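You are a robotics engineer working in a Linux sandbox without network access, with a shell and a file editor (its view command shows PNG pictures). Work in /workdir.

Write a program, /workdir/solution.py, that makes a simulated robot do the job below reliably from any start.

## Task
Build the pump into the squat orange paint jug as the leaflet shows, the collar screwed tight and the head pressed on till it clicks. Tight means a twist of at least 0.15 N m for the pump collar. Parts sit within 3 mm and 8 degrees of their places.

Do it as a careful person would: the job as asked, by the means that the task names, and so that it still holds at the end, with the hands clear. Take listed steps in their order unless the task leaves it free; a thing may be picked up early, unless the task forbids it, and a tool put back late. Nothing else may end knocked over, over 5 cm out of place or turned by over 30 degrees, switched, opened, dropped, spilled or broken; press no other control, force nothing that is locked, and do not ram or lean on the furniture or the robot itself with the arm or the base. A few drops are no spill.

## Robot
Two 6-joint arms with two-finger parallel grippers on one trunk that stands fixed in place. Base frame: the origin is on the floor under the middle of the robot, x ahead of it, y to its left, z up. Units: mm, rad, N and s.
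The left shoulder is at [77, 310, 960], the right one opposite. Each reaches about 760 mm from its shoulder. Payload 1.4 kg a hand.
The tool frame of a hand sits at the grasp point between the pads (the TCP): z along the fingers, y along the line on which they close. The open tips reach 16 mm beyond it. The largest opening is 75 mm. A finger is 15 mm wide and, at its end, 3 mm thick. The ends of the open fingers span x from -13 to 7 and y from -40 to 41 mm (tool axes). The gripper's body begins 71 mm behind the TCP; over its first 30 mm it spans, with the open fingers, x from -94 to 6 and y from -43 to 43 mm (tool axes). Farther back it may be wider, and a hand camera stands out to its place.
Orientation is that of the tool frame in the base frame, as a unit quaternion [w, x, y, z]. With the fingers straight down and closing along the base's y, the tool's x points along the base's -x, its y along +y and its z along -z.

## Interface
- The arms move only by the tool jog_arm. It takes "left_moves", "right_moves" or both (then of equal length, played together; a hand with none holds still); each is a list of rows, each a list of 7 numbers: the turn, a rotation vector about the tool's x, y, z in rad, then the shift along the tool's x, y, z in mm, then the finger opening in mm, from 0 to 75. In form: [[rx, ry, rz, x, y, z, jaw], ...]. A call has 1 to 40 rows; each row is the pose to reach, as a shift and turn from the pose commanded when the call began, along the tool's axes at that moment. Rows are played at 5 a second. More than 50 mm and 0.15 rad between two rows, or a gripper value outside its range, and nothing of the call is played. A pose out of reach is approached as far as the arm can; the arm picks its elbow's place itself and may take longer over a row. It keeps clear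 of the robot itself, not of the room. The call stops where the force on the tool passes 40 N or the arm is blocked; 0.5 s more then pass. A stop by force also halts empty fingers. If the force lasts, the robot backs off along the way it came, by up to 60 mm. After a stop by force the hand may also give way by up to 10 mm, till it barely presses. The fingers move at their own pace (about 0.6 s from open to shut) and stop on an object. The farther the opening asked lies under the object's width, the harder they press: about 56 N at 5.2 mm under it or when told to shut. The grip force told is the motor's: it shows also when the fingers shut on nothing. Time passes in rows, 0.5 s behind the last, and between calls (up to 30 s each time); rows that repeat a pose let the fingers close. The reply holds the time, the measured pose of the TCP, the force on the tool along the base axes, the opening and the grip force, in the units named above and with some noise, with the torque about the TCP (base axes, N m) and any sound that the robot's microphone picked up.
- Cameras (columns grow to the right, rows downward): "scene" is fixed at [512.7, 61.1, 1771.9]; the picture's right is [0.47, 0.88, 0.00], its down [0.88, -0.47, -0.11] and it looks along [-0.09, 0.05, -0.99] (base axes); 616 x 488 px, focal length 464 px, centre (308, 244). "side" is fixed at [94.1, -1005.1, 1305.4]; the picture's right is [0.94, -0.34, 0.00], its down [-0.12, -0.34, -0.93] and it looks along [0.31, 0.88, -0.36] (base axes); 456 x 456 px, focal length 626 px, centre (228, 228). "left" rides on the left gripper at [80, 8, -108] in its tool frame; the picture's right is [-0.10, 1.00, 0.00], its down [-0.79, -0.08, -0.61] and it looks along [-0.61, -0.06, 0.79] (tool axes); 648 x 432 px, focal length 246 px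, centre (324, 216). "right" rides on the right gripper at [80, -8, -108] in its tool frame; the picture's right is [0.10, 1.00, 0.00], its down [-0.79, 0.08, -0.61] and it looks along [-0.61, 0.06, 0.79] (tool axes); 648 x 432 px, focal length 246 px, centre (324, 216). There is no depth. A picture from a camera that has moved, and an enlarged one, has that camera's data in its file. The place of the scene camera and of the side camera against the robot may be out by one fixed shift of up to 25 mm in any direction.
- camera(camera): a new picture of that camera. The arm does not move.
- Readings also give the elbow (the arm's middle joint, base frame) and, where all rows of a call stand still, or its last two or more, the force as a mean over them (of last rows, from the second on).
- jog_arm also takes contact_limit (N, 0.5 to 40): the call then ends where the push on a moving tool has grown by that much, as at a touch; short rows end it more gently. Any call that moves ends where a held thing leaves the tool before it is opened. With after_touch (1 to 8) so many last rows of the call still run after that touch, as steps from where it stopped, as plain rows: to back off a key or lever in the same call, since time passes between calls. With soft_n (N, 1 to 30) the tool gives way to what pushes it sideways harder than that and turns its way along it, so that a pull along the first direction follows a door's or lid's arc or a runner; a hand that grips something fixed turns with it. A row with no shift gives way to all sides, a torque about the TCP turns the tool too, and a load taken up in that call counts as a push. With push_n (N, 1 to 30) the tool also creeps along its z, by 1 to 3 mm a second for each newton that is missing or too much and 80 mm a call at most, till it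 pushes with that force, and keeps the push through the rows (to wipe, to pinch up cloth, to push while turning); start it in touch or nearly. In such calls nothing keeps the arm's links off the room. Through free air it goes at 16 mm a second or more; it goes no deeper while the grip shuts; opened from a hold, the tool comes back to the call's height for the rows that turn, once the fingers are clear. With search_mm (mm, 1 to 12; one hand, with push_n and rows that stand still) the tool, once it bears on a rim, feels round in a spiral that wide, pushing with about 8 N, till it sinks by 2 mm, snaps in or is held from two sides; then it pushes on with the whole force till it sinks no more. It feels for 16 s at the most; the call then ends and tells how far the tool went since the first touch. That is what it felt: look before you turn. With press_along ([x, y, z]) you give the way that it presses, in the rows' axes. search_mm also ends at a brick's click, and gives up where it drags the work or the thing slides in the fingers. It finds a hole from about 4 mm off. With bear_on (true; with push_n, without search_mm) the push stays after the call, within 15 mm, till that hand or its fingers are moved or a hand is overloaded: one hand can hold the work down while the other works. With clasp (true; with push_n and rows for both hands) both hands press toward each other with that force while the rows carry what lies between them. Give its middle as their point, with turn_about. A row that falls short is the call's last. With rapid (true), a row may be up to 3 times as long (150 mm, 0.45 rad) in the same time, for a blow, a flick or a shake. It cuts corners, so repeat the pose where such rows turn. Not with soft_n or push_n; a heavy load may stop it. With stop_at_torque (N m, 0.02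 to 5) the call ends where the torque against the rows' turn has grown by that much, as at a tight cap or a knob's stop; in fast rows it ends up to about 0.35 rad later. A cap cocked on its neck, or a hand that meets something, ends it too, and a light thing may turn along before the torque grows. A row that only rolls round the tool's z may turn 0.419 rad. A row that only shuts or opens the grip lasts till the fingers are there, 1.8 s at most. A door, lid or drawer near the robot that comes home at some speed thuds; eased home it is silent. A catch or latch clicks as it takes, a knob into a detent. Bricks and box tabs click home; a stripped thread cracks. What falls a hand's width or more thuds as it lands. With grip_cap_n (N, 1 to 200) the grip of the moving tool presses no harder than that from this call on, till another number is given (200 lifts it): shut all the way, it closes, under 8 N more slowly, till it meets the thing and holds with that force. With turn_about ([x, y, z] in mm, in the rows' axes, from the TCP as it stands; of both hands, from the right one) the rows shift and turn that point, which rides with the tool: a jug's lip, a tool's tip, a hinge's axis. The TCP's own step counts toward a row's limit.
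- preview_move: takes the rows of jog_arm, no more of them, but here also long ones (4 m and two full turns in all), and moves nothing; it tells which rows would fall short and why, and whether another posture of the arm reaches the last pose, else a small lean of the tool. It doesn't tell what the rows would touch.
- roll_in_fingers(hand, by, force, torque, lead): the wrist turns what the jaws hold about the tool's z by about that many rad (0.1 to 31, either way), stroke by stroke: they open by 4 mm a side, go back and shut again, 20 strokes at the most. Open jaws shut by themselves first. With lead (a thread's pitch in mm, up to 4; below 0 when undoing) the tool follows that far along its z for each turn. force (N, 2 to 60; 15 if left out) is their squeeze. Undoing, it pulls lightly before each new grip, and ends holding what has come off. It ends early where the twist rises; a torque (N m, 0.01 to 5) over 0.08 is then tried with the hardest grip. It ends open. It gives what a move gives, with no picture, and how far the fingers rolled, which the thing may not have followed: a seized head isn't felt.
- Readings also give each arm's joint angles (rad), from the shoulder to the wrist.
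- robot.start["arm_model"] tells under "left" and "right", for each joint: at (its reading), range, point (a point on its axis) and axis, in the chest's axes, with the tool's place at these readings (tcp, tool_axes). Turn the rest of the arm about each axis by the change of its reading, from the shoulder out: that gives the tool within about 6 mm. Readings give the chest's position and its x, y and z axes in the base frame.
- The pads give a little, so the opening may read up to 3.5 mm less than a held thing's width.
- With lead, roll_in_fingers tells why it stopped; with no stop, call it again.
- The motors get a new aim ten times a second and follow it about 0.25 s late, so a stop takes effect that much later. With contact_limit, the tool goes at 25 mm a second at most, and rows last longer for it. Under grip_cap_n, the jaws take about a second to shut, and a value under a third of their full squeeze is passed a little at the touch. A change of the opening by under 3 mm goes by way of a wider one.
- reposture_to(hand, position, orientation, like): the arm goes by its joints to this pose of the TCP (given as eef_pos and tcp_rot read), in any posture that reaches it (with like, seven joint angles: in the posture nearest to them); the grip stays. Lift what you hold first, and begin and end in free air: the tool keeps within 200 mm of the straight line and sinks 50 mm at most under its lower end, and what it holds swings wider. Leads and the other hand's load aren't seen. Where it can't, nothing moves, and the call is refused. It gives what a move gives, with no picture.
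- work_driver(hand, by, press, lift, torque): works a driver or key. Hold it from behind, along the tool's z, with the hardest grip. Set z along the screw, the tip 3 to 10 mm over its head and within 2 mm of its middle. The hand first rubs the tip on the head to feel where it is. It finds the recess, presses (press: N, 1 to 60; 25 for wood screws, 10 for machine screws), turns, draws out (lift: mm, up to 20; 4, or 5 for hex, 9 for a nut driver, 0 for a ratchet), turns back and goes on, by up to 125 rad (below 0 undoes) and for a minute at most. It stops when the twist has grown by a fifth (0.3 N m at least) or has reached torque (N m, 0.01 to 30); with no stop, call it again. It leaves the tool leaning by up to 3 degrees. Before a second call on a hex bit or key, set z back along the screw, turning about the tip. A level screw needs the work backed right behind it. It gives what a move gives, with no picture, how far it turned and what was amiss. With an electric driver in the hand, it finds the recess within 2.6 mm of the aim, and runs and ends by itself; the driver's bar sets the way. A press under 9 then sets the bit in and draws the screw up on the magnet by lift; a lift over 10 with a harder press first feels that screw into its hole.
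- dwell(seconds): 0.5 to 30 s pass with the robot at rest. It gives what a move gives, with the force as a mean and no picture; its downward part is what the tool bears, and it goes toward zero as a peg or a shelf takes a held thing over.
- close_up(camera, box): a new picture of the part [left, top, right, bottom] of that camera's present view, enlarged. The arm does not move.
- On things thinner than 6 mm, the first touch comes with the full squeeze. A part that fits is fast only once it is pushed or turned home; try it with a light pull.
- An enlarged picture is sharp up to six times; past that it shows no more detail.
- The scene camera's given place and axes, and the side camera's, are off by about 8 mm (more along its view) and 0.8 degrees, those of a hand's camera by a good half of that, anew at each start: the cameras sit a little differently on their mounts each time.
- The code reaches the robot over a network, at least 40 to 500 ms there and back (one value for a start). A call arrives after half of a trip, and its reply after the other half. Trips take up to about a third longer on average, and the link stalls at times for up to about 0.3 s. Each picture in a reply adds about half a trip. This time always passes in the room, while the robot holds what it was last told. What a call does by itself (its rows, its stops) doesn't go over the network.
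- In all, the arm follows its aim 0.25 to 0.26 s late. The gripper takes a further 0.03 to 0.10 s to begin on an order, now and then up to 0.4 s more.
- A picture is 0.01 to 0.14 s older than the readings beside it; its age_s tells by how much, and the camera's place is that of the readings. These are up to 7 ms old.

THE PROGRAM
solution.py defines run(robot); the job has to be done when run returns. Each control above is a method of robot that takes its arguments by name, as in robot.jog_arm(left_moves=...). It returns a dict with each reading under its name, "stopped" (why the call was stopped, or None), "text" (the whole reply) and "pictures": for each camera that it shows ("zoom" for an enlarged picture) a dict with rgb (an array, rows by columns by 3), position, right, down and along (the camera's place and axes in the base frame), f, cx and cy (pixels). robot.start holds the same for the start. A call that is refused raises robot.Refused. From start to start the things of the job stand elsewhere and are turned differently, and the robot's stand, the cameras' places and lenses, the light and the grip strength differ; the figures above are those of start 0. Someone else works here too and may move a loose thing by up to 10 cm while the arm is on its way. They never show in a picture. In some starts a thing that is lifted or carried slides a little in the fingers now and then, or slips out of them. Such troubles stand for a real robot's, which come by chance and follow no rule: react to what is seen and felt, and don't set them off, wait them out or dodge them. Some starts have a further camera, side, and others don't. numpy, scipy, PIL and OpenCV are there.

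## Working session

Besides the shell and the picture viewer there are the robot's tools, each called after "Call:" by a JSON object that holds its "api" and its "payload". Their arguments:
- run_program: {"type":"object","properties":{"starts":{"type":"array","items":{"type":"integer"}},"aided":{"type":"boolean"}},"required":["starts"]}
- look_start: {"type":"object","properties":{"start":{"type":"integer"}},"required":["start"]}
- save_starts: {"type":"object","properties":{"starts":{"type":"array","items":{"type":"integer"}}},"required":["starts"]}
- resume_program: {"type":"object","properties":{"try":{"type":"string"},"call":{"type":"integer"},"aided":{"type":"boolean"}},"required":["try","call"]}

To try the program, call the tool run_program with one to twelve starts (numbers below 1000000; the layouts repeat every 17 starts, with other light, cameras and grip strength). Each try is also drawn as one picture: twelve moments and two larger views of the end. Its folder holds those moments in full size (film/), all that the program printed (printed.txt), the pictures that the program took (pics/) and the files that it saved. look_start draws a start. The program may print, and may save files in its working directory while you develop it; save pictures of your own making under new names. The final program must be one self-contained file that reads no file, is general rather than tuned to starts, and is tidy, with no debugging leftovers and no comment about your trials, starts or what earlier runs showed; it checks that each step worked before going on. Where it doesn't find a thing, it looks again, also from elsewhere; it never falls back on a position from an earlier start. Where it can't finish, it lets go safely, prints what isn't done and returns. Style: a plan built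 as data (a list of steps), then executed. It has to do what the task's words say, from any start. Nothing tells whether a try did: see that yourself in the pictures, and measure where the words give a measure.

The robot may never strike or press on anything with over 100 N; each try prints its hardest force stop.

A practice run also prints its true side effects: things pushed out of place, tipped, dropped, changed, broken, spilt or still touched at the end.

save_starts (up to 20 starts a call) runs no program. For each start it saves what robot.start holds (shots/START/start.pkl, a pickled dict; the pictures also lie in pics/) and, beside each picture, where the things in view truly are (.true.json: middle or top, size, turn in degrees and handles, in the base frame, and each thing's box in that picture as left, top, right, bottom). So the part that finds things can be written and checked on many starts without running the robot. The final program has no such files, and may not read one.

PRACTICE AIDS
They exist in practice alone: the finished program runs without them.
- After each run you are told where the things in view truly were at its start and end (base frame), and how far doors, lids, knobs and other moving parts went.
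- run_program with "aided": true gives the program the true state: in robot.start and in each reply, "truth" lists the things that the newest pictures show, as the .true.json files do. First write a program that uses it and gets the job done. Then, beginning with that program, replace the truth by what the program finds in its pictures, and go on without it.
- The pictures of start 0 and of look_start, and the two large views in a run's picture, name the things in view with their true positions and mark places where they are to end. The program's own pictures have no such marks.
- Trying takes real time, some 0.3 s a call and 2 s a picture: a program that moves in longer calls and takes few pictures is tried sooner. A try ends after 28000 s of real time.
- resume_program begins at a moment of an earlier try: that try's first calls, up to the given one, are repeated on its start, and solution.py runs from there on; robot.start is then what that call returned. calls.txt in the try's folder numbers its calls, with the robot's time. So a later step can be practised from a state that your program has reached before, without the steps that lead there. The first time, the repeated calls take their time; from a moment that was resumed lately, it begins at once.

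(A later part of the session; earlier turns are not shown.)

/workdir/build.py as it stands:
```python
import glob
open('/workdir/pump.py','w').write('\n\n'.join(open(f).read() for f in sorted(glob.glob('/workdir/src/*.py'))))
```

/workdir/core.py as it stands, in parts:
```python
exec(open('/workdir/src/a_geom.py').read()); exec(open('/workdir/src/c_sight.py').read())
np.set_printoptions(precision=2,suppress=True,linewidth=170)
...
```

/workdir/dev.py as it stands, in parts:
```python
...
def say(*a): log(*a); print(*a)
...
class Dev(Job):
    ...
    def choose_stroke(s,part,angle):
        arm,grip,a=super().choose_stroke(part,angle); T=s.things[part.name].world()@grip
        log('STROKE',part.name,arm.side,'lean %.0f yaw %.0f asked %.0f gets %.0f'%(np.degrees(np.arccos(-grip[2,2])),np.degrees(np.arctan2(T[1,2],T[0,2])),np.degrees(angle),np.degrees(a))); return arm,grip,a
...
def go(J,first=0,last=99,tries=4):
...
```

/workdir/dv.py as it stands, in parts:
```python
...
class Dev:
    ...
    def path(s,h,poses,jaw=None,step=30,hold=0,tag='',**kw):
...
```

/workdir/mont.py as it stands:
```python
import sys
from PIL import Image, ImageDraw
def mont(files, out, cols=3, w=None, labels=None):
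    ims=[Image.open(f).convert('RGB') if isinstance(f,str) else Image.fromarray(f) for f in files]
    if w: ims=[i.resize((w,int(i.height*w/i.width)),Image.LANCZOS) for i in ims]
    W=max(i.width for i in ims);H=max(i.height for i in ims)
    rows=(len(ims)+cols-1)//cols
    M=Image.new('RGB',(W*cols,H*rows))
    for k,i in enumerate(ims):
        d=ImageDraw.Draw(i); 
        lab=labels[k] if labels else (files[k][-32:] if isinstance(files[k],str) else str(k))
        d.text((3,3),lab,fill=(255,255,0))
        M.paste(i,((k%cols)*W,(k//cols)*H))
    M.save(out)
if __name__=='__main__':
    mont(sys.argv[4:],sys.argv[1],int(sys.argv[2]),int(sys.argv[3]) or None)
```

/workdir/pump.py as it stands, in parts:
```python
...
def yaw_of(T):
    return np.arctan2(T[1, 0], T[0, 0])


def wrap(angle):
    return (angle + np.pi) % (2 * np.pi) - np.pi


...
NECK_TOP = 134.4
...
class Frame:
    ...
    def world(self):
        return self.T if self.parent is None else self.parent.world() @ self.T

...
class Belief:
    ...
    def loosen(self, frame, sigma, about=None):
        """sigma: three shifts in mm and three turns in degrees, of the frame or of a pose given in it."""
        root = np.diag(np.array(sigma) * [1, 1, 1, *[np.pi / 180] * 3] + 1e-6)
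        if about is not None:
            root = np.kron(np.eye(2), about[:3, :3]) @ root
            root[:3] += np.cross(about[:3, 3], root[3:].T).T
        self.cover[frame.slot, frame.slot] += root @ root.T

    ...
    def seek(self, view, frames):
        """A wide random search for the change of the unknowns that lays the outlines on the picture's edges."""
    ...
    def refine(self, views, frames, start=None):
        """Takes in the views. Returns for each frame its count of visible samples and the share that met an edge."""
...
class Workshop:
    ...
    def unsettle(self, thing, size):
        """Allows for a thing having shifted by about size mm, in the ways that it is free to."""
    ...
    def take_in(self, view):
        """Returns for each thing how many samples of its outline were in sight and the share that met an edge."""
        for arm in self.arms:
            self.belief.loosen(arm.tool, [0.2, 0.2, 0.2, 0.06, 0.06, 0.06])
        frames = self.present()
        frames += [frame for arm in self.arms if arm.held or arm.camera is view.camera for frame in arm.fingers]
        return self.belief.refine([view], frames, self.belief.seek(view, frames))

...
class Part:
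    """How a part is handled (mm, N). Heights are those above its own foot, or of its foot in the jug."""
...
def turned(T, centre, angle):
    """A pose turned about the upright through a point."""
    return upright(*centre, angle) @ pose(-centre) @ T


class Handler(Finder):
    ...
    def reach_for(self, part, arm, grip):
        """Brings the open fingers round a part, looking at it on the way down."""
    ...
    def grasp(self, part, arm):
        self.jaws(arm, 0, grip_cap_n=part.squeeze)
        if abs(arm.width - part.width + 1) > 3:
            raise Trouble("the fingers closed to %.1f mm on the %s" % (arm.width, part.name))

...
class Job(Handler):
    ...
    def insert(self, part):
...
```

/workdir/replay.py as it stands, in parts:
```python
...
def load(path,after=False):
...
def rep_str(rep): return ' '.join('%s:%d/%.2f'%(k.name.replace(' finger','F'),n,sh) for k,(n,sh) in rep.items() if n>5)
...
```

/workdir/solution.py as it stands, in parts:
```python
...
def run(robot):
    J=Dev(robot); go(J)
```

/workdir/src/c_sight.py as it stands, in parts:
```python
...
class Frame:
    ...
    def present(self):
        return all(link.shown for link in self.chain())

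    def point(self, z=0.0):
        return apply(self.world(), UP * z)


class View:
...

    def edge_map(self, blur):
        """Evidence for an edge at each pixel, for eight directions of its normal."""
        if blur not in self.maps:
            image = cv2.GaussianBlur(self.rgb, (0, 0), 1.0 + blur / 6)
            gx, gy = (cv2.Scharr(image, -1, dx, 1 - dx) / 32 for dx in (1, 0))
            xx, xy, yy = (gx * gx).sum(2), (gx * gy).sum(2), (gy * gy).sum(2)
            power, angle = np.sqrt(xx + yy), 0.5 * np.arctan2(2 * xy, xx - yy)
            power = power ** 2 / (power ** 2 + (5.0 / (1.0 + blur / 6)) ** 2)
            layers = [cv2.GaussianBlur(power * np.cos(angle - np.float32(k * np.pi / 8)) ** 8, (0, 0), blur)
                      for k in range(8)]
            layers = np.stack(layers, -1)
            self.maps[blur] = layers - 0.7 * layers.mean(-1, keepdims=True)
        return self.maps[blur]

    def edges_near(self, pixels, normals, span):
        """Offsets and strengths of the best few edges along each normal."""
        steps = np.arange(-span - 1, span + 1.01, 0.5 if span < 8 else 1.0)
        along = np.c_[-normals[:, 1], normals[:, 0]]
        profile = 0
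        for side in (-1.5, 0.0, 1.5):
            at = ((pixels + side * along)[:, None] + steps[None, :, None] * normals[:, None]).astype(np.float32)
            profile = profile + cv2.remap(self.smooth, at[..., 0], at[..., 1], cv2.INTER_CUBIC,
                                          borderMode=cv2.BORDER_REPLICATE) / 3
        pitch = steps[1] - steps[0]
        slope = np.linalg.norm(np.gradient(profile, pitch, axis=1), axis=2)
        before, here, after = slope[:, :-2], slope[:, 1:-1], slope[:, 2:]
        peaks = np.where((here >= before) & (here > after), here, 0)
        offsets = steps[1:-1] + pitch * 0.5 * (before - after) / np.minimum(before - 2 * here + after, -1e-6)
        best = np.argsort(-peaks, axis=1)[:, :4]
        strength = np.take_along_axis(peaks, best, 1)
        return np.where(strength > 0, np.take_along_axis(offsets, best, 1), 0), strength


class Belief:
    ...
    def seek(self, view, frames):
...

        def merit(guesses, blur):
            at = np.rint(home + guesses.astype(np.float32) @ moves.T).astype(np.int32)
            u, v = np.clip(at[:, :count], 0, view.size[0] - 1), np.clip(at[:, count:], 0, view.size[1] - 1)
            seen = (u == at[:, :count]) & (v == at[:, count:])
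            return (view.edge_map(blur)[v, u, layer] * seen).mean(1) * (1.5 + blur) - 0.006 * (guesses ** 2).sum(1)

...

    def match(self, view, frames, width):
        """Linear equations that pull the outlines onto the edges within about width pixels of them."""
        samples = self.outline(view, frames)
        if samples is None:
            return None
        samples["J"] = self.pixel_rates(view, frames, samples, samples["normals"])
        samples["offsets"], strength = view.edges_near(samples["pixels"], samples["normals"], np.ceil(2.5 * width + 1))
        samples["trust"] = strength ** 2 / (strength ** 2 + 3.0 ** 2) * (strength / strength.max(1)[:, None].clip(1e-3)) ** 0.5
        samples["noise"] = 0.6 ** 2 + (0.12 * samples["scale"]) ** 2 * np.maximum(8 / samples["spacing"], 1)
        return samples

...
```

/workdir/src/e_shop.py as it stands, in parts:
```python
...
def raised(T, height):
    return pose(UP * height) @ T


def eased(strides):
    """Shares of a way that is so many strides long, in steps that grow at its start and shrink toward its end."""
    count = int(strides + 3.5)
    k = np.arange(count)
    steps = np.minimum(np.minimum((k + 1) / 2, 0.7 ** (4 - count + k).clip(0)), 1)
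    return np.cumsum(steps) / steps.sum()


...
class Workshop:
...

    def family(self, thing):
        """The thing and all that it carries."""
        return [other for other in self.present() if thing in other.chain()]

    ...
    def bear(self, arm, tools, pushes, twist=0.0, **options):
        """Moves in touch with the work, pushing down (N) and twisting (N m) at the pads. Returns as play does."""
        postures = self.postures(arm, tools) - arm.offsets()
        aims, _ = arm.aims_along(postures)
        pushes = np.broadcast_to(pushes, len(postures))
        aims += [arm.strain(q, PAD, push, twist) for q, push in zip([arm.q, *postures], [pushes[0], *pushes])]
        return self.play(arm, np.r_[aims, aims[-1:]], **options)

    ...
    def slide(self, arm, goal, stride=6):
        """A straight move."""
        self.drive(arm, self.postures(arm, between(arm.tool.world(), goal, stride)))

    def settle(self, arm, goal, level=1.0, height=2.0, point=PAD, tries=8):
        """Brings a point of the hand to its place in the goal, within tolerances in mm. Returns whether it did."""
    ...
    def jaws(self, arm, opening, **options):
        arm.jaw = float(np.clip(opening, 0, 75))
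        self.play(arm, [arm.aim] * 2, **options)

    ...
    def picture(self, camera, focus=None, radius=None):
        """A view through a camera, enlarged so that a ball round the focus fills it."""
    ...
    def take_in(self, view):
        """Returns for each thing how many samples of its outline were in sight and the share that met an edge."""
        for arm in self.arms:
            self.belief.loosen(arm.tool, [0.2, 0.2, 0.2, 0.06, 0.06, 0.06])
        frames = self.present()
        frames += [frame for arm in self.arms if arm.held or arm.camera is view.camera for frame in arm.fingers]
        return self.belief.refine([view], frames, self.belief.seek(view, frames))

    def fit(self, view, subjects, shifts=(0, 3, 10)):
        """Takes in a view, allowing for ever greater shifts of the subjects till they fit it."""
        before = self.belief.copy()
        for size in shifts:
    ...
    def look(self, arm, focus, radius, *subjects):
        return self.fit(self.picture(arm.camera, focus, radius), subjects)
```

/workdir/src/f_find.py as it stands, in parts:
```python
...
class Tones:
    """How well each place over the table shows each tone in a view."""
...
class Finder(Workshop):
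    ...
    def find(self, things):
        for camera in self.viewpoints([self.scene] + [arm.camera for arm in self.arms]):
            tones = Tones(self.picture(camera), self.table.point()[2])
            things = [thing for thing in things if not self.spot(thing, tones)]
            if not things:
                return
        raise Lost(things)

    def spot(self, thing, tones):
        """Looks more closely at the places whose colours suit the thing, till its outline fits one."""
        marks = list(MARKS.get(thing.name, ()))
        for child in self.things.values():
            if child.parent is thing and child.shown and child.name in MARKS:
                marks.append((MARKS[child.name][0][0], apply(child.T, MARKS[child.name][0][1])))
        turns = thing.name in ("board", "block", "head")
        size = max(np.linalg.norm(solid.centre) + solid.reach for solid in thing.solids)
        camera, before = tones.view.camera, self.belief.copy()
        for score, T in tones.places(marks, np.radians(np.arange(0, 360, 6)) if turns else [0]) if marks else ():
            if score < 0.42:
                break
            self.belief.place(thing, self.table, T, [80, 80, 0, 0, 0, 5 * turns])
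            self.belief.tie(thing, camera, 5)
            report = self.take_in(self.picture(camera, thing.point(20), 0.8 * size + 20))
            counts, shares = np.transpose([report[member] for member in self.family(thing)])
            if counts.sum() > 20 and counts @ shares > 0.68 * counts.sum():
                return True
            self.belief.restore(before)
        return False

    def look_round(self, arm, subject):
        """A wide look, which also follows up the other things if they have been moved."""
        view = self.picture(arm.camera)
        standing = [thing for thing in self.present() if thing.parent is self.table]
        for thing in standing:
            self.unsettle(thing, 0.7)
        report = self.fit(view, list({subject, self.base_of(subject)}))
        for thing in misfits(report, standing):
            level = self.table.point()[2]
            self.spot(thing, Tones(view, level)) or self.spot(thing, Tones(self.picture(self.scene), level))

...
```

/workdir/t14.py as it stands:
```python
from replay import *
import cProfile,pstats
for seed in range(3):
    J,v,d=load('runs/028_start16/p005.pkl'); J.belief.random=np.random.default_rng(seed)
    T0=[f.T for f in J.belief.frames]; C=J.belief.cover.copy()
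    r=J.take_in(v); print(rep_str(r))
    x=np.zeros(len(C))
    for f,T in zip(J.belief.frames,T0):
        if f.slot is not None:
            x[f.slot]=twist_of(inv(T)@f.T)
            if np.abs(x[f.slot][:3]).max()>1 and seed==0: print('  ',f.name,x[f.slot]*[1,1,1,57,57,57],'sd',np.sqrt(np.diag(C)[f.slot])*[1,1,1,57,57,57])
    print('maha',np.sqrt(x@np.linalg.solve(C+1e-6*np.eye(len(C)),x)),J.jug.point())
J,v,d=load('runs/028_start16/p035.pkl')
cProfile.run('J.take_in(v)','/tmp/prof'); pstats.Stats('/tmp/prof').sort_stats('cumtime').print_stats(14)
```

View /workdir/start0/pics/000_scene.png

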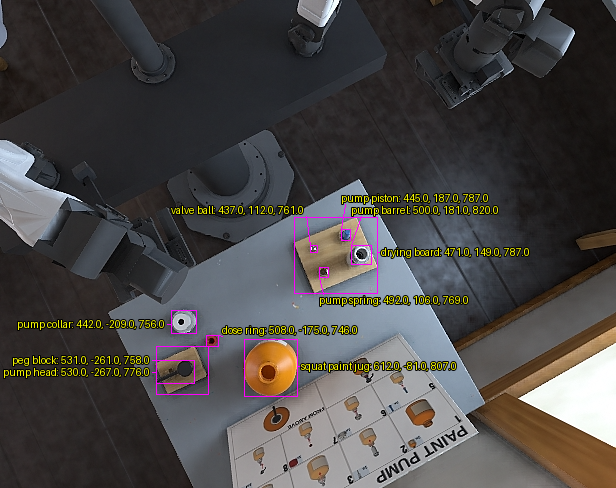

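```bash
cd /workdir && grep -n "DONE\|=====" runs/028*/dev.log | tr '\n' ';' | cut -c1-1500; echo; awk '/===== 6/,/===== 7/' runs/028*/dev.log | cut -c1-190 | grep -v "^p[0-9]* #[0-9]* right f[0-9]* .*jug.*XXX" | head -120
```

```text
1:===== 0 find the things;19:DONE 0 call 12 t 12.1 real 52;20:===== 1 put the barrel into the jug;62:DONE 1 call 62 t 129.7 real 271;63:===== 2 put the ball into the barrel;97:DONE 2 call 91 t 201.7 real 409;98:===== 3 put the spring on the ball;133:DONE 3 call 120 t 268.1 real 559;134:===== 4 put the piston on the spring;167:DONE 4 call 147 t 328.2 real 655;168:===== 5 set the collar on the jug's neck;214:DONE 5 call 192 t 429.5 real 855;215:===== 6 screw the collar tight;334:DONE 6 call 298 t 687.9 real 1408;335:===== 7 put the dose ring on the stem;374:DONE 7 call 335 t 772.1 real 1548;375:===== 8 press the head on till it clicks;417:DONE 8 call 374 t 868.1 real 1730;418:===== 9 turn the spout over the label;441:DONE 9 call 395 t 910.5 real 1799;442:===== 10 take the hands clear;446:DONE 10 call 397 t 928.5 real 1810;

===== 6 screw the collar tight
STROKE collar right lean 65 yaw 95 asked -180 gets -140
  #193 drive l 24 asked [-139.7  366.3  -21.8] err [ 0.3 -0.4  1.9] F [1.2 1.4 0.4] w 74.5 q3 2.0
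p087 #194 left f1473 1.6s dtool [4.  5.3 2. ] jug:162/0.90 collar:11/0.71 ring:53/0.97 head:179/0.97 board:155/0.98 block:145/0.83 leftF:170/0.64
LABEL -102.8 sd 0.27 -100.0
  #195 drive r 28 asked [ 5.4 -6.8 14.8] err [ 1.   0.8 -2.4] F [-4.2  0.5  0. ] w 74.7 q3 0.5
p088 #196 right f245 1.5s dtool [-2.5  0.4 -1.1] jug:35/0.98 piston:42/0.95 collar:174/0.96 board:17/0.98 rightF:64/0.97 rightF:68/0.97
  #197 drive r 8 asked [  5.6   1.5 -26.7] err [-0.7  1.   1.6] F [ 5.1 -0.1 -0.1] w 62.1 q3 0.7
  #197 settle r True calls 1 from [-5.8 -1.5 26.7] left [-0.8  1.   1.6] tol 2.0 2.5
p089 #198 right f596 1.5s dtool [ 2.8 -1.6  0.3] jug:105/0.96 piston:62/0.94 collar:323/0.95 board:13/1.00 rightF:57/0.99 rightF:79/0.96
  #199 drive r 8 asked [ -2.2   0.6 -30.8] err [ 0.8 -0.4 -2.2] F [ 6.  -0.6 -1.4] w 62.1 q3 0.8
  #199 settle r True calls 1 from [ 2.2 -0.6 30.8] left [ 0.8 -0.4 -2.2] tol 1.5 2.5
p090 #200 right f635 1.7s dtool [ 1.3 -0.2  0.6] jug:112/0.97 piston:61/0.97 collar:310/0.96 rightF:136/0.96 rightF:142/0.97
  #204 settle r True calls 4 from [ 2.  -0.8  3.2] left [ 1.1 -0.3  0.3] tol 1.0 1.0
  #205 jaws r 0 -> 46.3 F [ 5.5 -1.6  1.4] grip 32.3
  #206 bear r 2 push 4 asked [0. 0. 0.] err [-0.6 -0.3 -1.5] F [-3.3 -0.6  3.5] T10 [ 0.5 -0.1 -0.3] w 46.2
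  #208 bear r 44 push 4 asked [-5.8 16.   1.5] err [-3.4  0.5 -1.9] F [-1.5 -2.4  3.7] T10 [-3.1  1.6  0.5] w 45.8
p091 #209 right f702 1.6s dtool [ 2.4 -0.3  0.9] jug:93/0.98 piston:65/0.99 collar:283/0.93 rightF:135/0.93 rightF:141/0.88
p092 #210 left f1473 1.7s dtool [-1.3 -0.4  0.8] jug:160/0.73 collar:11/0.81 ring:56/0.93 head:179/0.82 board:135/0.99 block:155/0.72 leftF:173/0.67
LABEL -102.9 sd 0.23 -101.0
SCREW left 522 z 126.32 Tz 0.05 F [-1.5 -2.4  3.7]
  #211 bear r 3 push 3 asked [0. 0. 0.] err [ 0.1 -0.4  2.2] F [3.1 4.2 2.3] T10 [-1.3  2.  -0.4] w 46.1
  #212 jaws r 75 -> 74.7 F [2.9 2.9 0.4] grip 0.0
  #213 drive r 34 asked [  6.1 -14.7  -0. ] err [-0.9  0.8  0.6] F [-6.1  0.7 -0.1] w 74.7 q3 0.8
p093 #214 right f675 1.7s dtool [-3.   0.9 -0.6] jug:106/0.98 piston:59/0.98 collar:318/0.97 rightF:123/0.93 rightF:136/0.89
  #217 settle r True calls 3 from [-5.2  1.4  2.2] left [-0.4  0.4 -0.1] tol 1.2 2
  #218 jaws r 0 -> 46.8 F [3.1 0.3 0.5] grip 32.4
  #219 bear r 2 push 4 asked [0. 0. 0.] err [-0.  -0.3 -1.4] F [-1.6  0.   2.6] T10 [ 0.7 -1.1 -0.2] w 46.8
  #221 bear r 44 push 4 asked [-6.7 13.8  1.4] err [ 0.1  3.4 -1.4] F [-3.9 -4.3  3.4] T10 [ 0.  -0.8  0.4] w 46.7
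p094 #222 right f689 1.5s dtool [-0.3 -2.8 -0.5] jug:103/0.99 piston:61/1.00 collar:292/0.95 rightF:127/0.99 rightF:143/0.97
p095 #223 left f1473 1.6s dtool [-0.6  0.   0. ] jug:162/0.73 collar:12/0.80 ring:62/0.95 head:179/0.86 board:131/0.99 block:160/0.75 leftF:170/0.68
LABEL -104.9 sd 0.23 -103.0
SCREW left 385 z 124.82 Tz 0.04 F [-3.9 -4.3  3.4]
  #224 bear r 3 push 3 asked [0. 0. 0.] err [ 0.3 -0.9  2. ] F [0.  2.8 1. ] T10 [ 1.5 -1.6  0.1] w 46.7
  #225 jaws r 75 -> 74.7 F [-3.2 -2.7  0.8] grip 0.1
  #226 drive r 34 asked [ 9.9 -9.6 -0. ] err [ 0.3 -0.8 -2.7] F [-7.9  0.4 -0.6] w 74.7 q3 0.8
p096 #227 right f675 1.6s dtool [-0.7  1.2 -0.9] jug:109/0.98 piston:58/0.98 collar:319/0.96 rightF:129/0.93 rightF:132/0.97
  #230 settle r True calls 3 from [2.  2.3 1.3] left [0.1 0.3 0.1] tol 1.2 2
  #231 jaws r 0 -> 47.3 F [-1.7  0.1  0. ] grip 32.3
  #232 bear r 2 push 4 asked [0. 0. 0.] err [ 0.   0.  -1.8] F [0.7 1.1 3.3] T10 [-0.1  1.7  0.5] w 47.3
  #234 bear r 44 push 4 asked [-7.2 15.7  1.8] err [-0.9  3.  -1. ] F [-1.8 -3.5  2.2] T10 [-1.7  1.5  0.4] w 47.3
p097 #235 right f701 1.5s dtool [ 0.2 -2.8 -0.8] jug:104/0.98 piston:59/1.00 collar:301/0.95 rightF:129/0.99 rightF:142/0.95
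p098 #236 left f1473 1.6s dtool [-0.3  0.2 -0.4] jug:161/0.73 collar:12/0.76 ring:70/0.92 head:179/0.86 board:138/0.98 block:161/0.75 leftF:170/0.71
LABEL -107.0 sd 0.23 -105.0
SCREW left 249 z 123.28 Tz 0.04 F [-1.8 -3.5  2.2]
  #237 bear r 3 push 3 asked [0. 0. 0.] err [ 0.6 -0.7  2.1] F [-0.4 -0.7  0.7] T10 [-0.4 -0.6 -0.4] w 47.3
  #238 jaws r 75 -> 74.9 F [-1.  -3.3 -0.2] grip 0.0
  #239 drive r 18 asked [  1.  -10.2  -0. ] err [ 0.9  0.5 -0. ] F [ 0.6  0.9 -0.7] w 74.9 q3 2.0
p099 #240 right f675 1.6s dtool [ 1.6  2.4 -0. ] jug:106/0.98 piston:59/0.98 collar:325/0.97 rightF:128/0.96 rightF:132/0.96
  #241 drive r 11 asked [-0. -0. 45.] err [ 0.  -0.2 -2.2] F [-1.4  0.1 -2. ] w 74.9 q3 1.9
TROUBLE step 6 call 241 pic 100 Trouble('the collar has not run home')
STROKE collar right lean 60 yaw 90 asked -180 gets -130
p100 #242 left f1473 1.4s dtool [ 0.1 -0.1  0.1] jug:161/0.89 collar:12/0.73 ring:70/0.93 head:179/0.97 board:152/0.98 block:155/0.84 leftF:170/0.72
LABEL -107.0 sd 0.23 -105.0
  #243 drive r 26 asked [ 4.1 -5.3 19.4] err [ 0.5 -0.1  0.6] F [-8.2 -1.1 -1.1] w 74.9 q3 0.8
p101 #244 right f245 1.5s dtool [-0.3 -0.6 -0.3] jug:17/0.98 piston:51/0.96 collar:168/0.98 board:24/0.99 rightF:64/0.98 rightF:68/0.97
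  #245 drive r 8 asked [ -0.1   0.3 -30.3] err [ 0.4 -1.  -6.4] F [-0.4  0.1  0.1] w 61.8 q3 0.9
  #247 settle r True calls 3 from [ 0.2 -0.3 30.3] left [-0.6 -0.4 -1.5] tol 2.0 2.5
p102 #248 right f616 1.7s dtool [ 0.5 -1.  -0.2] jug:93/0.96 piston:63/0.94 collar:397/0.93 rightF:66/0.95 rightF:88/0.98
  #249 drive r 8 asked [  0.2   1.4 -27.4] err [-0.3  0.3 -0.6] F [ 0.2 -0.6  1.8] w 61.8 q3 1.0
  #249 settle r True calls 1 from [-0.2 -1.4 27.4] left [-0.3  0.3 -0.6] tol 1.5 2.5
p103 #250 right f634 1.7s dtool [ 0.8 -1.5  0.5] jug:107/0.97 piston:61/0.94 collar:284/0.96 rightF:133/0.94 rightF:141/0.95
  #256 settle r True calls 6 from [ 0.5 -1.2  4.9] left [-0.   0.2  0.4] tol 1.0 1.0
  #257 jaws r 0 -> 46.0 F [ 0.9 -1.7  0.5] grip 32.1
  #258 bear r 2 push 4 asked [0. 0. 0.] err [ 0.  -0.9 -1.5] F [ 2.5 -0.4  3.5] T10 [ 0.6  1.7 -0.2] w 46.0
  #259 bear r 30 push 4 asked [-8.1  8.7  1.5] err [-2.3 -0.  -2.9] F [-2.6 -1.9  4.4] T10 [ 1.5 -1.1  0.8] w 46.0
p104 #260 right f693 1.6s dtool [2.1 0.3 1.3] jug:97/0.98 piston:65/0.94 collar:261/0.97 rightF:134/0.98 rightF:142/0.97
p105 #261 left f1473 1.4s dtool [-0.2  0.1  0.3] jug:160/0.89 collar:14/0.80 ring:70/0.91 head:179/0.98 board:155/0.98 block:154/0.84 leftF:167/0.74
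LABEL -107.1 sd 0.22 -105.0
SCREW left 114 z 122.17 Tz 0.08 F [-2.6 -1.9  4.4]
  #262 bear r 2 push 8 asked [-0.4 -0.1  1.7] err [-0.3  0.5 -3.2] F [3.3 1.3 5.4] T10 [ 0.3 -1.2  0.5] w 46.0
  #263 bear r 6 push 8 asked [0.4 0.8 3.2] err [ 0.2 -0.9 -3.6] F [-0.8 -1.9  6.6] T10 [ 0.7 -1.2  0.5] w 46.0
p106 #264 right f680 1.7s dtool [0.3 1.5 1.7] jug:95/0.98 piston:65/0.99 collar:260/0.98 rightF:137/0.97 rightF:140/0.97
p107 #265 left f1473 1.6s dtool [-0.1 -0.1  0.1] jug:160/0.89 collar:14/0.84 ring:70/0.92 head:179/0.98 board:155/0.98 block:154/0.85 leftF:167/0.77
LABEL -107.1 sd 0.22 -105.0
SCREW left 16 z 122.03 Tz 0.05 F [-0.8 -1.9  6.6]
  #266 bear r 2 push 8 asked [-0.4 -0.6  1.9] err [ 0.7  0.9 -1.3] F [2.3 1.1 7.3] T10 [ 0.  -0.7  0. ] w 46.0
  #267 bear r 6 push 8 asked [-0.4  0.3  1.3] err [ 0.6  0.3 -1.7] F [-1.3 -1.2  7.6] T10 [-2.7  2.   0.5] w 45.9
p108 #268 right f675 1.6s dtool [-0.3  0.1 -0.2] jug:102/1.00 piston:61/0.99 collar:256/0.97 rightF:131/0.98 rightF:139/0.95
p109 #269 left f1473 1.7s dtool [ 0.1  0.2 -0. ] jug:160/0.89 collar:14/0.97 ring:70/0.92 head:179/0.92 board:155/0.98 block:156/0.76 leftF:167/0.78
LABEL -107.2 sd 0.22 -105.0
SCREW left 3 z 122.02 Tz 0.05 F [-1.3 -1.2  7.6]
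  #270 bear r 2 push 8 asked [-0.4 -0.8  1.9] err [-0.2  2.5 -1.6] F [ 1.1 -1.3  7.4] T10 [-1.5  0.9  0.8] w 45.9
  #271 bear r 6 push 8 asked [ 0.7 -1.3  1.6] err [ 0.5  1.1 -1.7] F [ 0.6 -1.4  7.3] T10 [-2.2  1.1  0.6] w 45.9
p110 #272 right f680 1.6s dtool [ 0.  -0.4 -0.4] jug:104/1.00 piston:59/0.99 collar:257/0.96 rightF:131/0.98 rightF:140/0.96
p111 #273 left f1473 1.1s dtool [-0.1 -0.1  0.1] jug:160/0.89 collar:14/0.93 ring:70/0.92 head:179/0.57 board:155/0.98 block:155/0.79 leftF:167/0.79
LABEL -107.1 sd 0.21 -105.0
SCREW left 2 z 121.94 Tz 0.06 F [ 0.6 -1.4  7.3]
  #274 bear r 2 push 8 asked [-0.5 -0.4  2. ] err [-0.1  2.2 -1.5] F [3.9 3.4 8. ] T10 [-1.7  2.   0. ] w 45.9
  #275 bear r 5 push 8 asked [ 0.6 -1.2  1.5] err [ 0.5  1.5 -2. ] F [0.8 0.1 8.4] T10 [-2.7  2.8  0.2] w 45.9
p112 #276 right f683 1.2s dtool [ 0.1 -1.1 -0.2] jug:103/0.99 piston:60/0.97 collar:259/0.96 rightF:128/0.98 rightF:140/0.97
p113 #277 left f1473 1.6s dtool [-0.4  0.  -0. ] jug:160/0.84 collar:14/0.96 ring:70/0.94 head:179/0.52 board:155/0.98 block:155/0.78 leftF:167/0.80
LABEL -107.1 sd 0.22 -105.0
SCREW left -5 z 121.78 Tz 0.02 F [0.8 0.1 8.4]
  #278 bear r 3 push 3 asked [0. 0. 0.] err [ 1.2 -1.2  3.5] F [-1.9  0.4  1. ] T10 [ 0.9 -1.1  0. ] w 45.9
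  #279 jaws r 75 -> 75.0 F [-1.1 -1.8 -0.4] grip 0.2
  #280 drive r 31 asked [  4.1 -11.3  -0. ] err [-0.1  0.4  0.9] F [-3.9  0.7  0. ] w 75.0 q3 1.0
p114 #281 right f667 1.2s dtool [-2.4  1.8 -1.6] jug:104/0.98 piston:55/0.93 collar:293/0.97 rightF:119/0.96 rightF:128/0.98
  #284 settle r True calls 3 from [-3.1  4.1  4.7] left [-0.8  0.7 -1.1] tol 1.2 2
  #285 jaws r 0 -> 46.7 F [ 0.9 -0.1 -0.1] grip 32.0
  #286 bear r 2 push 8 asked [0. 0. 0.] err [ 0.1 -0.5 -3.4] F [2.5 0.3 8.8] T10 [-0.6  0.5  0. ] w 46.7
  #287 bear r 6 push 8 asked [-1.5  0.7  3.4] err [-0.3 -1.  -3.7] F [1.9 0.4 6.4] T10 [ 1.7 -2.8  0.8] w 46.2
p115 #288 right f689 1.6s dtool [0.8 1.3 2.6] jug:92/0.97 piston:68/0.93 collar:258/0.97 rightF:133/0.96 rightF:145/0.97
p116 #289 left f1473 1.3s dtool [-0.1  0.1  0.1] jug:160/0.89 collar:16/0.83 ring:67/0.92 head:179/0.97 board:153/0.98 block:155/0.84 leftF:167/0.82
LABEL -107.3 sd 0.21 -105.0
SCREW left -19 z 121.73 Tz 0.08 F [1.9 0.4 6.4]
  #290 bear r 2 push 8 asked [-0.5 -0.4  1.1] err [-0.4  0.5 -1.5] F [-0.6  1.1  4.7] T10 [ 1.1 -0.6  1. ] w 46.2
  #291 bear r 6 push 8 asked [-0.9 -0.2  1.5] err [-0.4  0.2 -1.4] F [1.6 0.2 7.5] T10 [ 0.6 -1.2  2.1] w 46.0
p117 #292 right f684 1.1s dtool [ 0.3 -0.6  0.1] jug:102/0.98 piston:61/0.97 collar:255/0.97 board:48/0.90 rightF:131/0.98 rightF:142/0.97
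p118 #293 left f1473 1.1s dtool [-0.1  0.   0. ] jug:160/0.89 collar:16/0.88 ring:65/0.94 head:179/0.98 board:153/0.98 block:152/0.85 leftF:167/0.83
LABEL -114.0 sd 0.21 -112.0
SCREW left -24 z 121.81 Tz 0.21 F [1.6 0.2 7.5]
  #294 bear r 3 push 3 asked [0. 0. 0.] err [ 0.6 -0.1  2.8] F [-4.3 -0.1 -0.9] T10 [ 0.3 -0.6 -0.9] w 46.0
  #295 jaws r 75 -> 74.9 F [-2.8 -0.5 -0.8] grip 0.1
  #296 drive r 5 asked [ 1.1 -0.4  0. ] err [-0.9 -0.1 -0.9] F [-3.7  0.8 -0.1] w 74.9 q3 1.3
p119 #297 right f677 1.6s dtool [-1.  -0.6 -2.7] jug:110/0.98 piston:55/0.94 collar:291/0.93 rightF:123/0.95 rightF:138/0.96
  #298 drive r 11 asked [-0.  0. 45.] err [-0.4 -0.5 -3.3] F [-0.6  0.3 -1.9] w 74.9 q3 1.2
STATE collar world [555.  -67.6 863.8] in jug [  0.1   0.4 121.8] tilt 0.2 yaw 10 truth [561.0, -53.0, 877.0] 0 [861.0, 893.0] 57.0 jug [561.0, -53.0, 807.0] -112.0
SAVED 6 at call 298
DONE 6 call 298 t 687.9 real 1408
```

```bash
cd /workdir && python3 build.py && python3 t14.py 2>&1 | cut -c1-220 | head -60; python3 mont.py v/a.png 2 648 runs/028_start16/p003.jpg runs/028_start16/p005.jpg runs/028_start16/p006.jpg runs/028_start16/p007.jpg
```

```text
jug:159/0.87 ball:14/0.92 spring:32/0.87 collar:49/0.98 ring:82/0.62 head:178/0.96 board:58/0.99 block:150/0.85 leftF:165/0.92
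   left hand [ 14.2 -17.2 -13.7   0.3   0.9   1.2] sd [9.7 9.2 8.2 2.2 1.5 2.6]
   jug [-45.8 -16.2   0.    0.    0.    0. ] sd [13.3 13.7  0.   0.   0.   0. ]
   collar [-53.1  -7.7   0.    0.    0.   -0. ] sd [13.2 13.3  0.   0.   0.   0. ]
   ring [-43.6  -4.9   0.   -0.    0.   -0. ] sd [33.1 46.8  0.   0.   0.   0. ]
   board [ 20.6 -32.5  -0.   -0.    0.   -3.1] sd [13.4 13.8  0.   0.   0.   0.7]
   block [ 26.8 -52.2  -0.    0.   -0.   -3.1] sd [13.8 13.2  0.   0.   0.   0.7]
   scene [-35.4  38.9  -7.3   0.    0.6   3. ] sd [13.2 12.9  3.3  0.   0.1  0.7]
maha 42.94740680054167 [515.8 -76.9 739.7]
jug:158/0.85 ball:14/0.93 spring:32/0.86 collar:50/0.98 ring:56/0.96 head:178/0.96 board:58/0.99 block:155/0.86 leftF:165/0.92
maha 34.50400913495937 [520.8 -74.8 739.8]
jug:158/0.85 ball:14/0.93 spring:32/0.88 collar:50/0.98 ring:56/0.94 head:178/0.96 board:58/0.98 block:155/0.85 leftF:165/0.92
maha 36.36729922909979 [519.3 -76.  739.8]
Mon Dec 21 22:14:25 2026    /tmp/prof

         45496 function calls (44710 primitive calls) in 1.297 seconds

   Ordered by: cumulative time
   List reduced from 181 to 14 due to restriction <14>

   ncalls  tottime  percall  cumtime  percall filename:lineno(function)
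        1    0.000    0.000    1.297    1.297 {built-in method builtins.exec}
        1    0.000    0.000    1.297    1.297 <string>:1(<module>)
        1    0.000    0.000    1.297    1.297 /workdir/pump.py:1106(take_in)
        1    0.005    0.005    1.044    1.044 /workdir/pump.py:542(seek)
        8    0.133    0.017    0.967    0.121 /workdir/pump.py:561(merit)
        8    0.571    0.071    0.800    0.100 /workdir/pump.py:397(edge_map)
        1    0.024    0.024    0.253    0.253 /workdir/pump.py:595(refine)
        5    0.010    0.002    0.223    0.045 /workdir/pump.py:493(outline)
        8    0.000    0.000    0.214    0.027 /workdir/pump.py:603(<genexpr>)
        4    0.001    0.000    0.214    0.053 /workdir/pump.py:577(match)
     1454    0.152    0.000    0.152    0.000 {method 'reduce' of 'numpy.ufunc' objects}
       27    0.093    0.003    0.093    0.003 {GaussianBlur}
      387    0.001    0.000    0.093    0.000 {method 'sum' of 'numpy.ndarray' objects}
```

View /workdir/v/a.png

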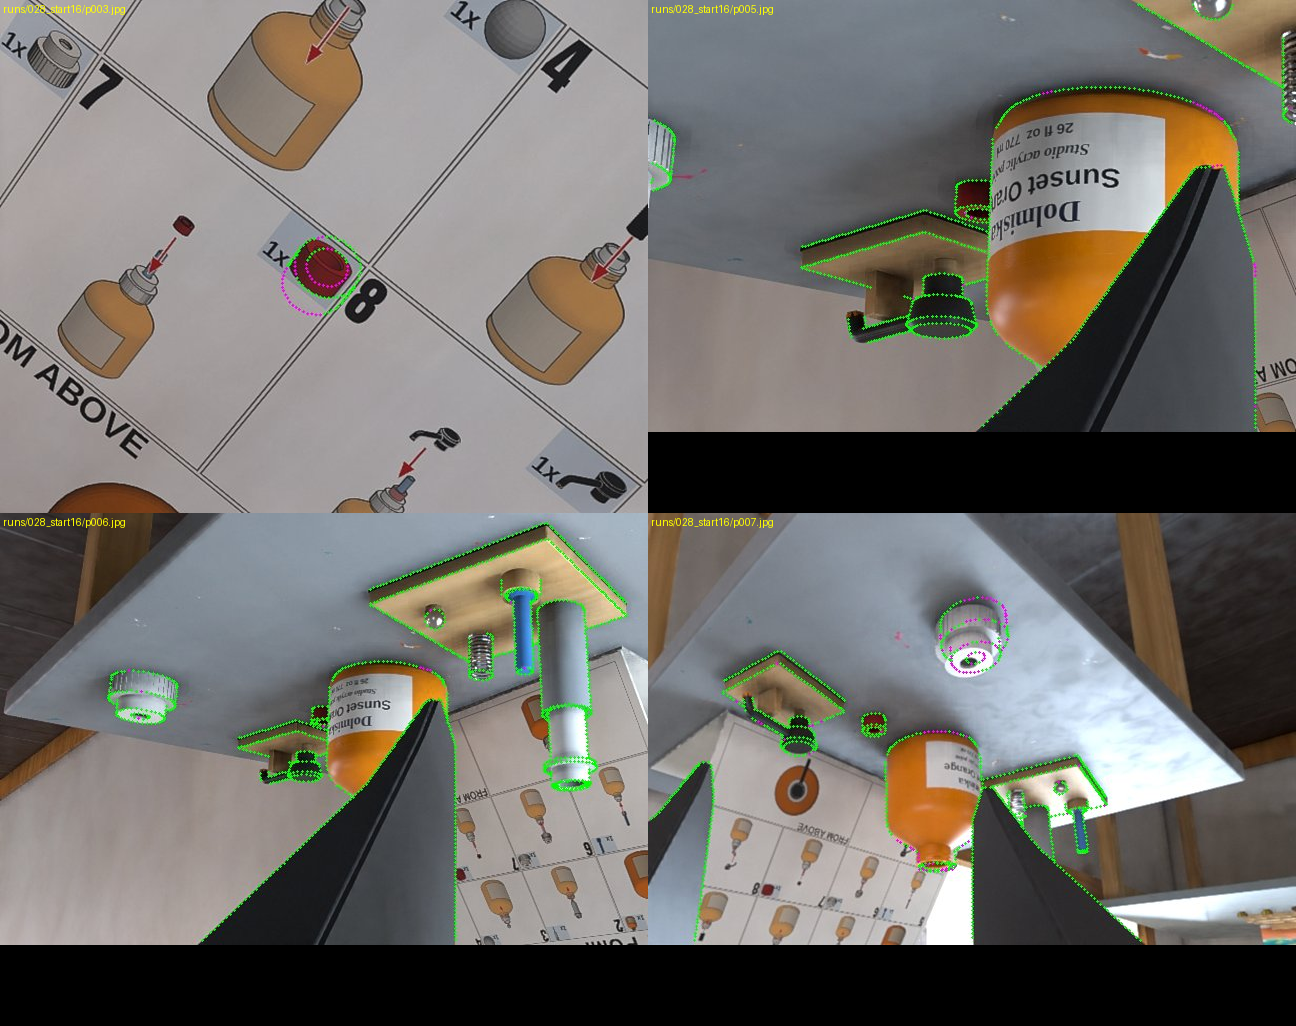

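```bash
cd /workdir && cp -r src src_old2 && python3 - <<'E'
import re
p='src/c_sight.py'; s=open(p).read()
a=s.index('    def edge_map(self, blur):'); b=s.index('    def edges_near')
s=s[:a]+'''    def edge_map(self, cell):
        """Evidence for an edge in each cell of so many pixels, for eight directions of its normal."""
        if cell not in self.maps:
            smoothing = 1.0 + cell / 5
            image = cv2.GaussianBlur(self.rgb, (0, 0), smoothing)
            gx, gy = (cv2.Scharr(image, -1, dx, 1 - dx, scale=1 / 32) for dx in (1, 0))
            xx, xy, yy = (cv2.transform(a * b, np.ones((1, 3))) for a, b in ((gx, gx), (gx, gy), (gy, gy)))
            power, norm = (xx + yy) / (xx + yy + (5.0 / smoothing) ** 2), np.sqrt((xx - yy) ** 2 + 4 * xy * xy) + 1e-6
            cosine, sine, layers = (xx - yy) / (2 * norm), xy / norm, []
            for angle in np.arange(8, dtype=np.float32) * np.float32(np.pi / 4):
                layer = power * np.square(np.square(0.5 + cosine * np.cos(angle) + sine * np.sin(angle)))
                layer = cv2.resize(layer, tuple(-(-self.size // cell)), interpolation=cv2.INTER_AREA)
                layers.append(cv2.GaussianBlur(layer, (0, 0), 1.2))
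            self.maps[cell] = np.array(layers) - 0.7 * np.mean(layers, 0)
        return self.maps[cell]

'''+s[b:]
a=s.index('        def merit(guesses, blur):'); b=s.index('    def match(')
s=s[:a]+'''        def merit(guesses, cell):
            at = np.rint(home + guesses.astype(np.float32) @ moves.T).astype(np.int32)
            u, v = np.clip(at[:, :count], 0, view.size[0] - 1), np.clip(at[:, count:], 0, view.size[1] - 1)
            seen = (u == at[:, :count]) & (v == at[:, count:])
            met = view.edge_map(cell)[layer, v // cell, u // cell] * seen
            return met.mean(1) * (1.5 + 1.25 * cell) - 0.006 * (guesses ** 2).sum(1)

        guesses = self.random.normal(size=(5000, len(sizes))) * np.clip(sizes / 8, 0.3, 1.2)
        guesses[0] = 0
        for cell, kept in ((4, 150), (4, 80), (2, 60), (2, 40), (2, 30), (1, 20), (1, 10), (1, 5)):
            order = np.argsort(-merit(guesses, cell))
            best = guesses[order[:kept]]
            jumps = self.random.normal(size=(1500, len(sizes))) * np.minimum(1.25 * cell / sizes, 0.6)
            jumps *= self.random.random(jumps.shape) < max(0.35, 2 / len(sizes))
            guesses = np.concatenate([best, best[self.random.integers(kept, size=len(jumps))] + jumps])
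        return root @ basis.T @ best[0]

'''+s[b:]
open(p,'w').write(s)
E
python3 build.py
cat > t14.py <<'E'
from replay import *
import cProfile,pstats
for loose in (0,1,2,4):
    J,v,d=load('runs/028_start16/p005.pkl'); J.belief.random=np.random.default_rng(0)
    for t in J.present():
        if t.parent is J.table: J.unsettle(t,loose)
    P0={t.name:t.point() for t in J.present() if t.parent is J.table}
    r=J.take_in(v); print(loose,rep_str(r)); print('   ',{k:(J.things[k].point()-p)[:2].round(1).tolist() for k,p in P0.items()})
J,v,d=load('runs/028_start16/p035.pkl')
cProfile.run('J.take_in(v)','/tmp/prof'); pstats.Stats('/tmp/prof').sort_stats('cumtime').print_stats(8)
E
python3 t14.py 2>&1 | cut -c1-220 | grep -v "^$"; python3 -c "
import os;print({k:v for k,v in os.environ.items() if 'THREAD' in k})"
```

```text
0 jug:158/0.86 ball:14/0.93 spring:32/0.87 collar:49/0.98 ring:84/0.63 head:178/0.96 board:58/0.98 block:150/0.85 leftF:165/0.92
    {'jug': [-44.8, -15.6], 'collar': [-51.8, -7.4], 'ring': [-43.0, -4.5], 'board': [-35.2, -12.9], 'block': [-55.2, -14.8]}
1 jug:157/0.89 ball:14/0.96 spring:32/0.90 collar:46/0.97 ring:82/0.62 head:181/0.98 board:58/0.99 block:148/0.87 leftF:165/0.92
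    {'jug': [0.6, 3.7], 'collar': [-1.3, 6.0], 'ring': [7.3, 15.6], 'board': [0.6, 5.5], 'block': [-1.9, 7.3]}
2 jug:157/0.89 ball:14/0.96 spring:32/0.90 collar:46/0.97 ring:54/0.95 head:179/0.98 board:58/0.99 block:153/0.88 leftF:165/0.92
    {'jug': [1.4, 4.3], 'collar': [-0.3, 6.3], 'ring': [13.9, 20.0], 'board': [1.2, 6.1], 'block': [-0.9, 7.9]}
4 jug:157/0.89 ball:12/0.89 spring:33/0.88 collar:46/0.97 ring:79/0.64 head:181/0.98 board:57/0.99 block:147/0.88 leftF:165/0.92
    {'jug': [1.1, 3.8], 'collar': [-1.0, 6.4], 'ring': [8.3, 15.8], 'board': [1.0, 5.6], 'block': [-1.9, 8.3]}
Mon Dec 21 22:15:31 2026    /tmp/prof
         45529 function calls (44743 primitive calls) in 0.633 seconds
   Ordered by: cumulative time
   List reduced from 183 to 8 due to restriction <8>
   ncalls  tottime  percall  cumtime  percall filename:lineno(function)
        1    0.000    0.000    0.633    0.633 {built-in method builtins.exec}
        1    0.000    0.000    0.632    0.632 <string>:1(<module>)
        1    0.000    0.000    0.632    0.632 /workdir/pump.py:1109(take_in)
        1    0.025    0.025    0.317    0.317 /workdir/pump.py:598(refine)
        1    0.005    0.005    0.315    0.315 /workdir/pump.py:544(seek)
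        8    0.000    0.000    0.273    0.034 /workdir/pump.py:606(<genexpr>)
        4    0.001    0.000    0.273    0.068 /workdir/pump.py:580(match)
        5    0.012    0.002    0.265    0.053 /workdir/pump.py:495(outline)
{}
```

```bash
cd /workdir && python3 - <<'E'
p='src/e_shop.py'; s=open(p).read()
s=s.replace('''    def family(self, thing):''','''    def standing(self):
        return [thing for thing in self.present() if thing.parent is self.table]

    def family(self, thing):''')
s=s.replace('''            self.belief.loosen(arm.tool, [0.2, 0.2, 0.2, 0.06, 0.06, 0.06])
        frames = self.present()
        frames += [frame for arm in self.arms if arm.held or arm.camera is view.camera for frame in arm.fingers]
        return self.belief.refine([view], frames, self.belief.seek(view, frames))
''','''            self.belief.loosen(arm.tool, [0.2, 0.2, 0.2, 0.06, 0.06, 0.06])
        frames = self.present()
        frames += [frame for arm in self.arms if arm.held or arm.camera is view.camera for frame in arm.fingers]
        report = self.belief.refine([view], frames, self.belief.seek(view, frames))
        for thing in self.standing():
            self.unsettle(thing, 1.0 if view.camera is self.scene else 0.1)
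        return report
''')
open(p,'w').write(s)
p='src/f_find.py'; s=open(p).read()
s=s.replace('''            tones = Tones(self.picture(camera), self.table.point()[2])
            things = [thing for thing in things if not self.spot(thing, tones)]
''','''            view = self.picture(camera)
            self.take_in(view)
            tones = Tones(view, self.table.point()[2])
            things = [thing for thing in things if not self.spot(thing, tones)]
''')
s=s.replace("counts @ shares > 0.68 * counts.sum()","counts @ shares > 0.76 * counts.sum()")
s=s.replace('''        standing = [thing for thing in self.present() if thing.parent is self.table]
''','''        standing = self.standing()
''')
open(p,'w').write(s)
E
python3 build.py
cat > solution.py <<'E'
import sys; sys.path.insert(0,'/workdir')
from dev import *
def run(robot):
    J=Dev(robot); go(J,0,0)
    part=Part("jug",38,134.4,128,40,(("jug",NECK_TOP,0,1),),0,0,1)
    arm,grip,sweep=J.choose_stroke(part,-1.9)
    J.reach_for(part,arm,grip)
    c=J.jug.point(); hold=arm.tool.world()
    def turn(a0,a1,push,**o):
        if push: J.bear(arm,[turned(hold,c,a0)]*2,[push/2,push])
        t0=arm.torque[2]; y0=yaw_of(arm.tool.world())
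        stop=J.bear(arm,[turned(hold,c,a) for a in a0+(a1-a0)*eased(abs(a1-a0)/0.03)],push,**o)
        T=arm.torque+np.cross(arm.tool.point()-J.jug.point(128),arm.force)/1000
        say('turn %.2f %.2f push %d'%(a0,a1,push),o,'went %.2f'%wrap(yaw_of(arm.tool.world())-y0),'Tz0 %.2f Tz %.2f axis %.2f'%(t0,arm.torque[2],T[2]),'F',arm.force,str(stop)[:50])
        return wrap(yaw_of(arm.tool.world())-yaw_of(hold))
    J.jaws(arm,70)
    a=0
    for b in(-.4,-.8,-1.2,-.8,-.4,0): a=turn(a,b,0)
    J.look(arm,J.jug.point(125),45,J.jug); J.settle(arm,J.jug.world()@grip,1,1); J.grasp(part,arm); c=J.jug.point(); hold=arm.tool.world(); a=0
    for push in(0,5,10):
        for b in(-.4,-.8,-1.2,-.8,-.4,0): a=turn(a,b,push)
    for push in(5,10):
        for tq in(.12,.2,.3,.4):
            a=turn(a,a+.08,push); a=turn(a,a-.35,push,stop_at_torque=tq)
        a=turn(a,0,push)
    J.bear(arm,[arm.tool.world()]*3,[3,1.5,0])
    say('F before lift',J.robot.dwell(seconds=1)[arm.side+'_contact_force'])
    J.jaws(arm,70); J.slide(arm,raised(arm.tool.world(),50))
E
```

```text
(no output)
```

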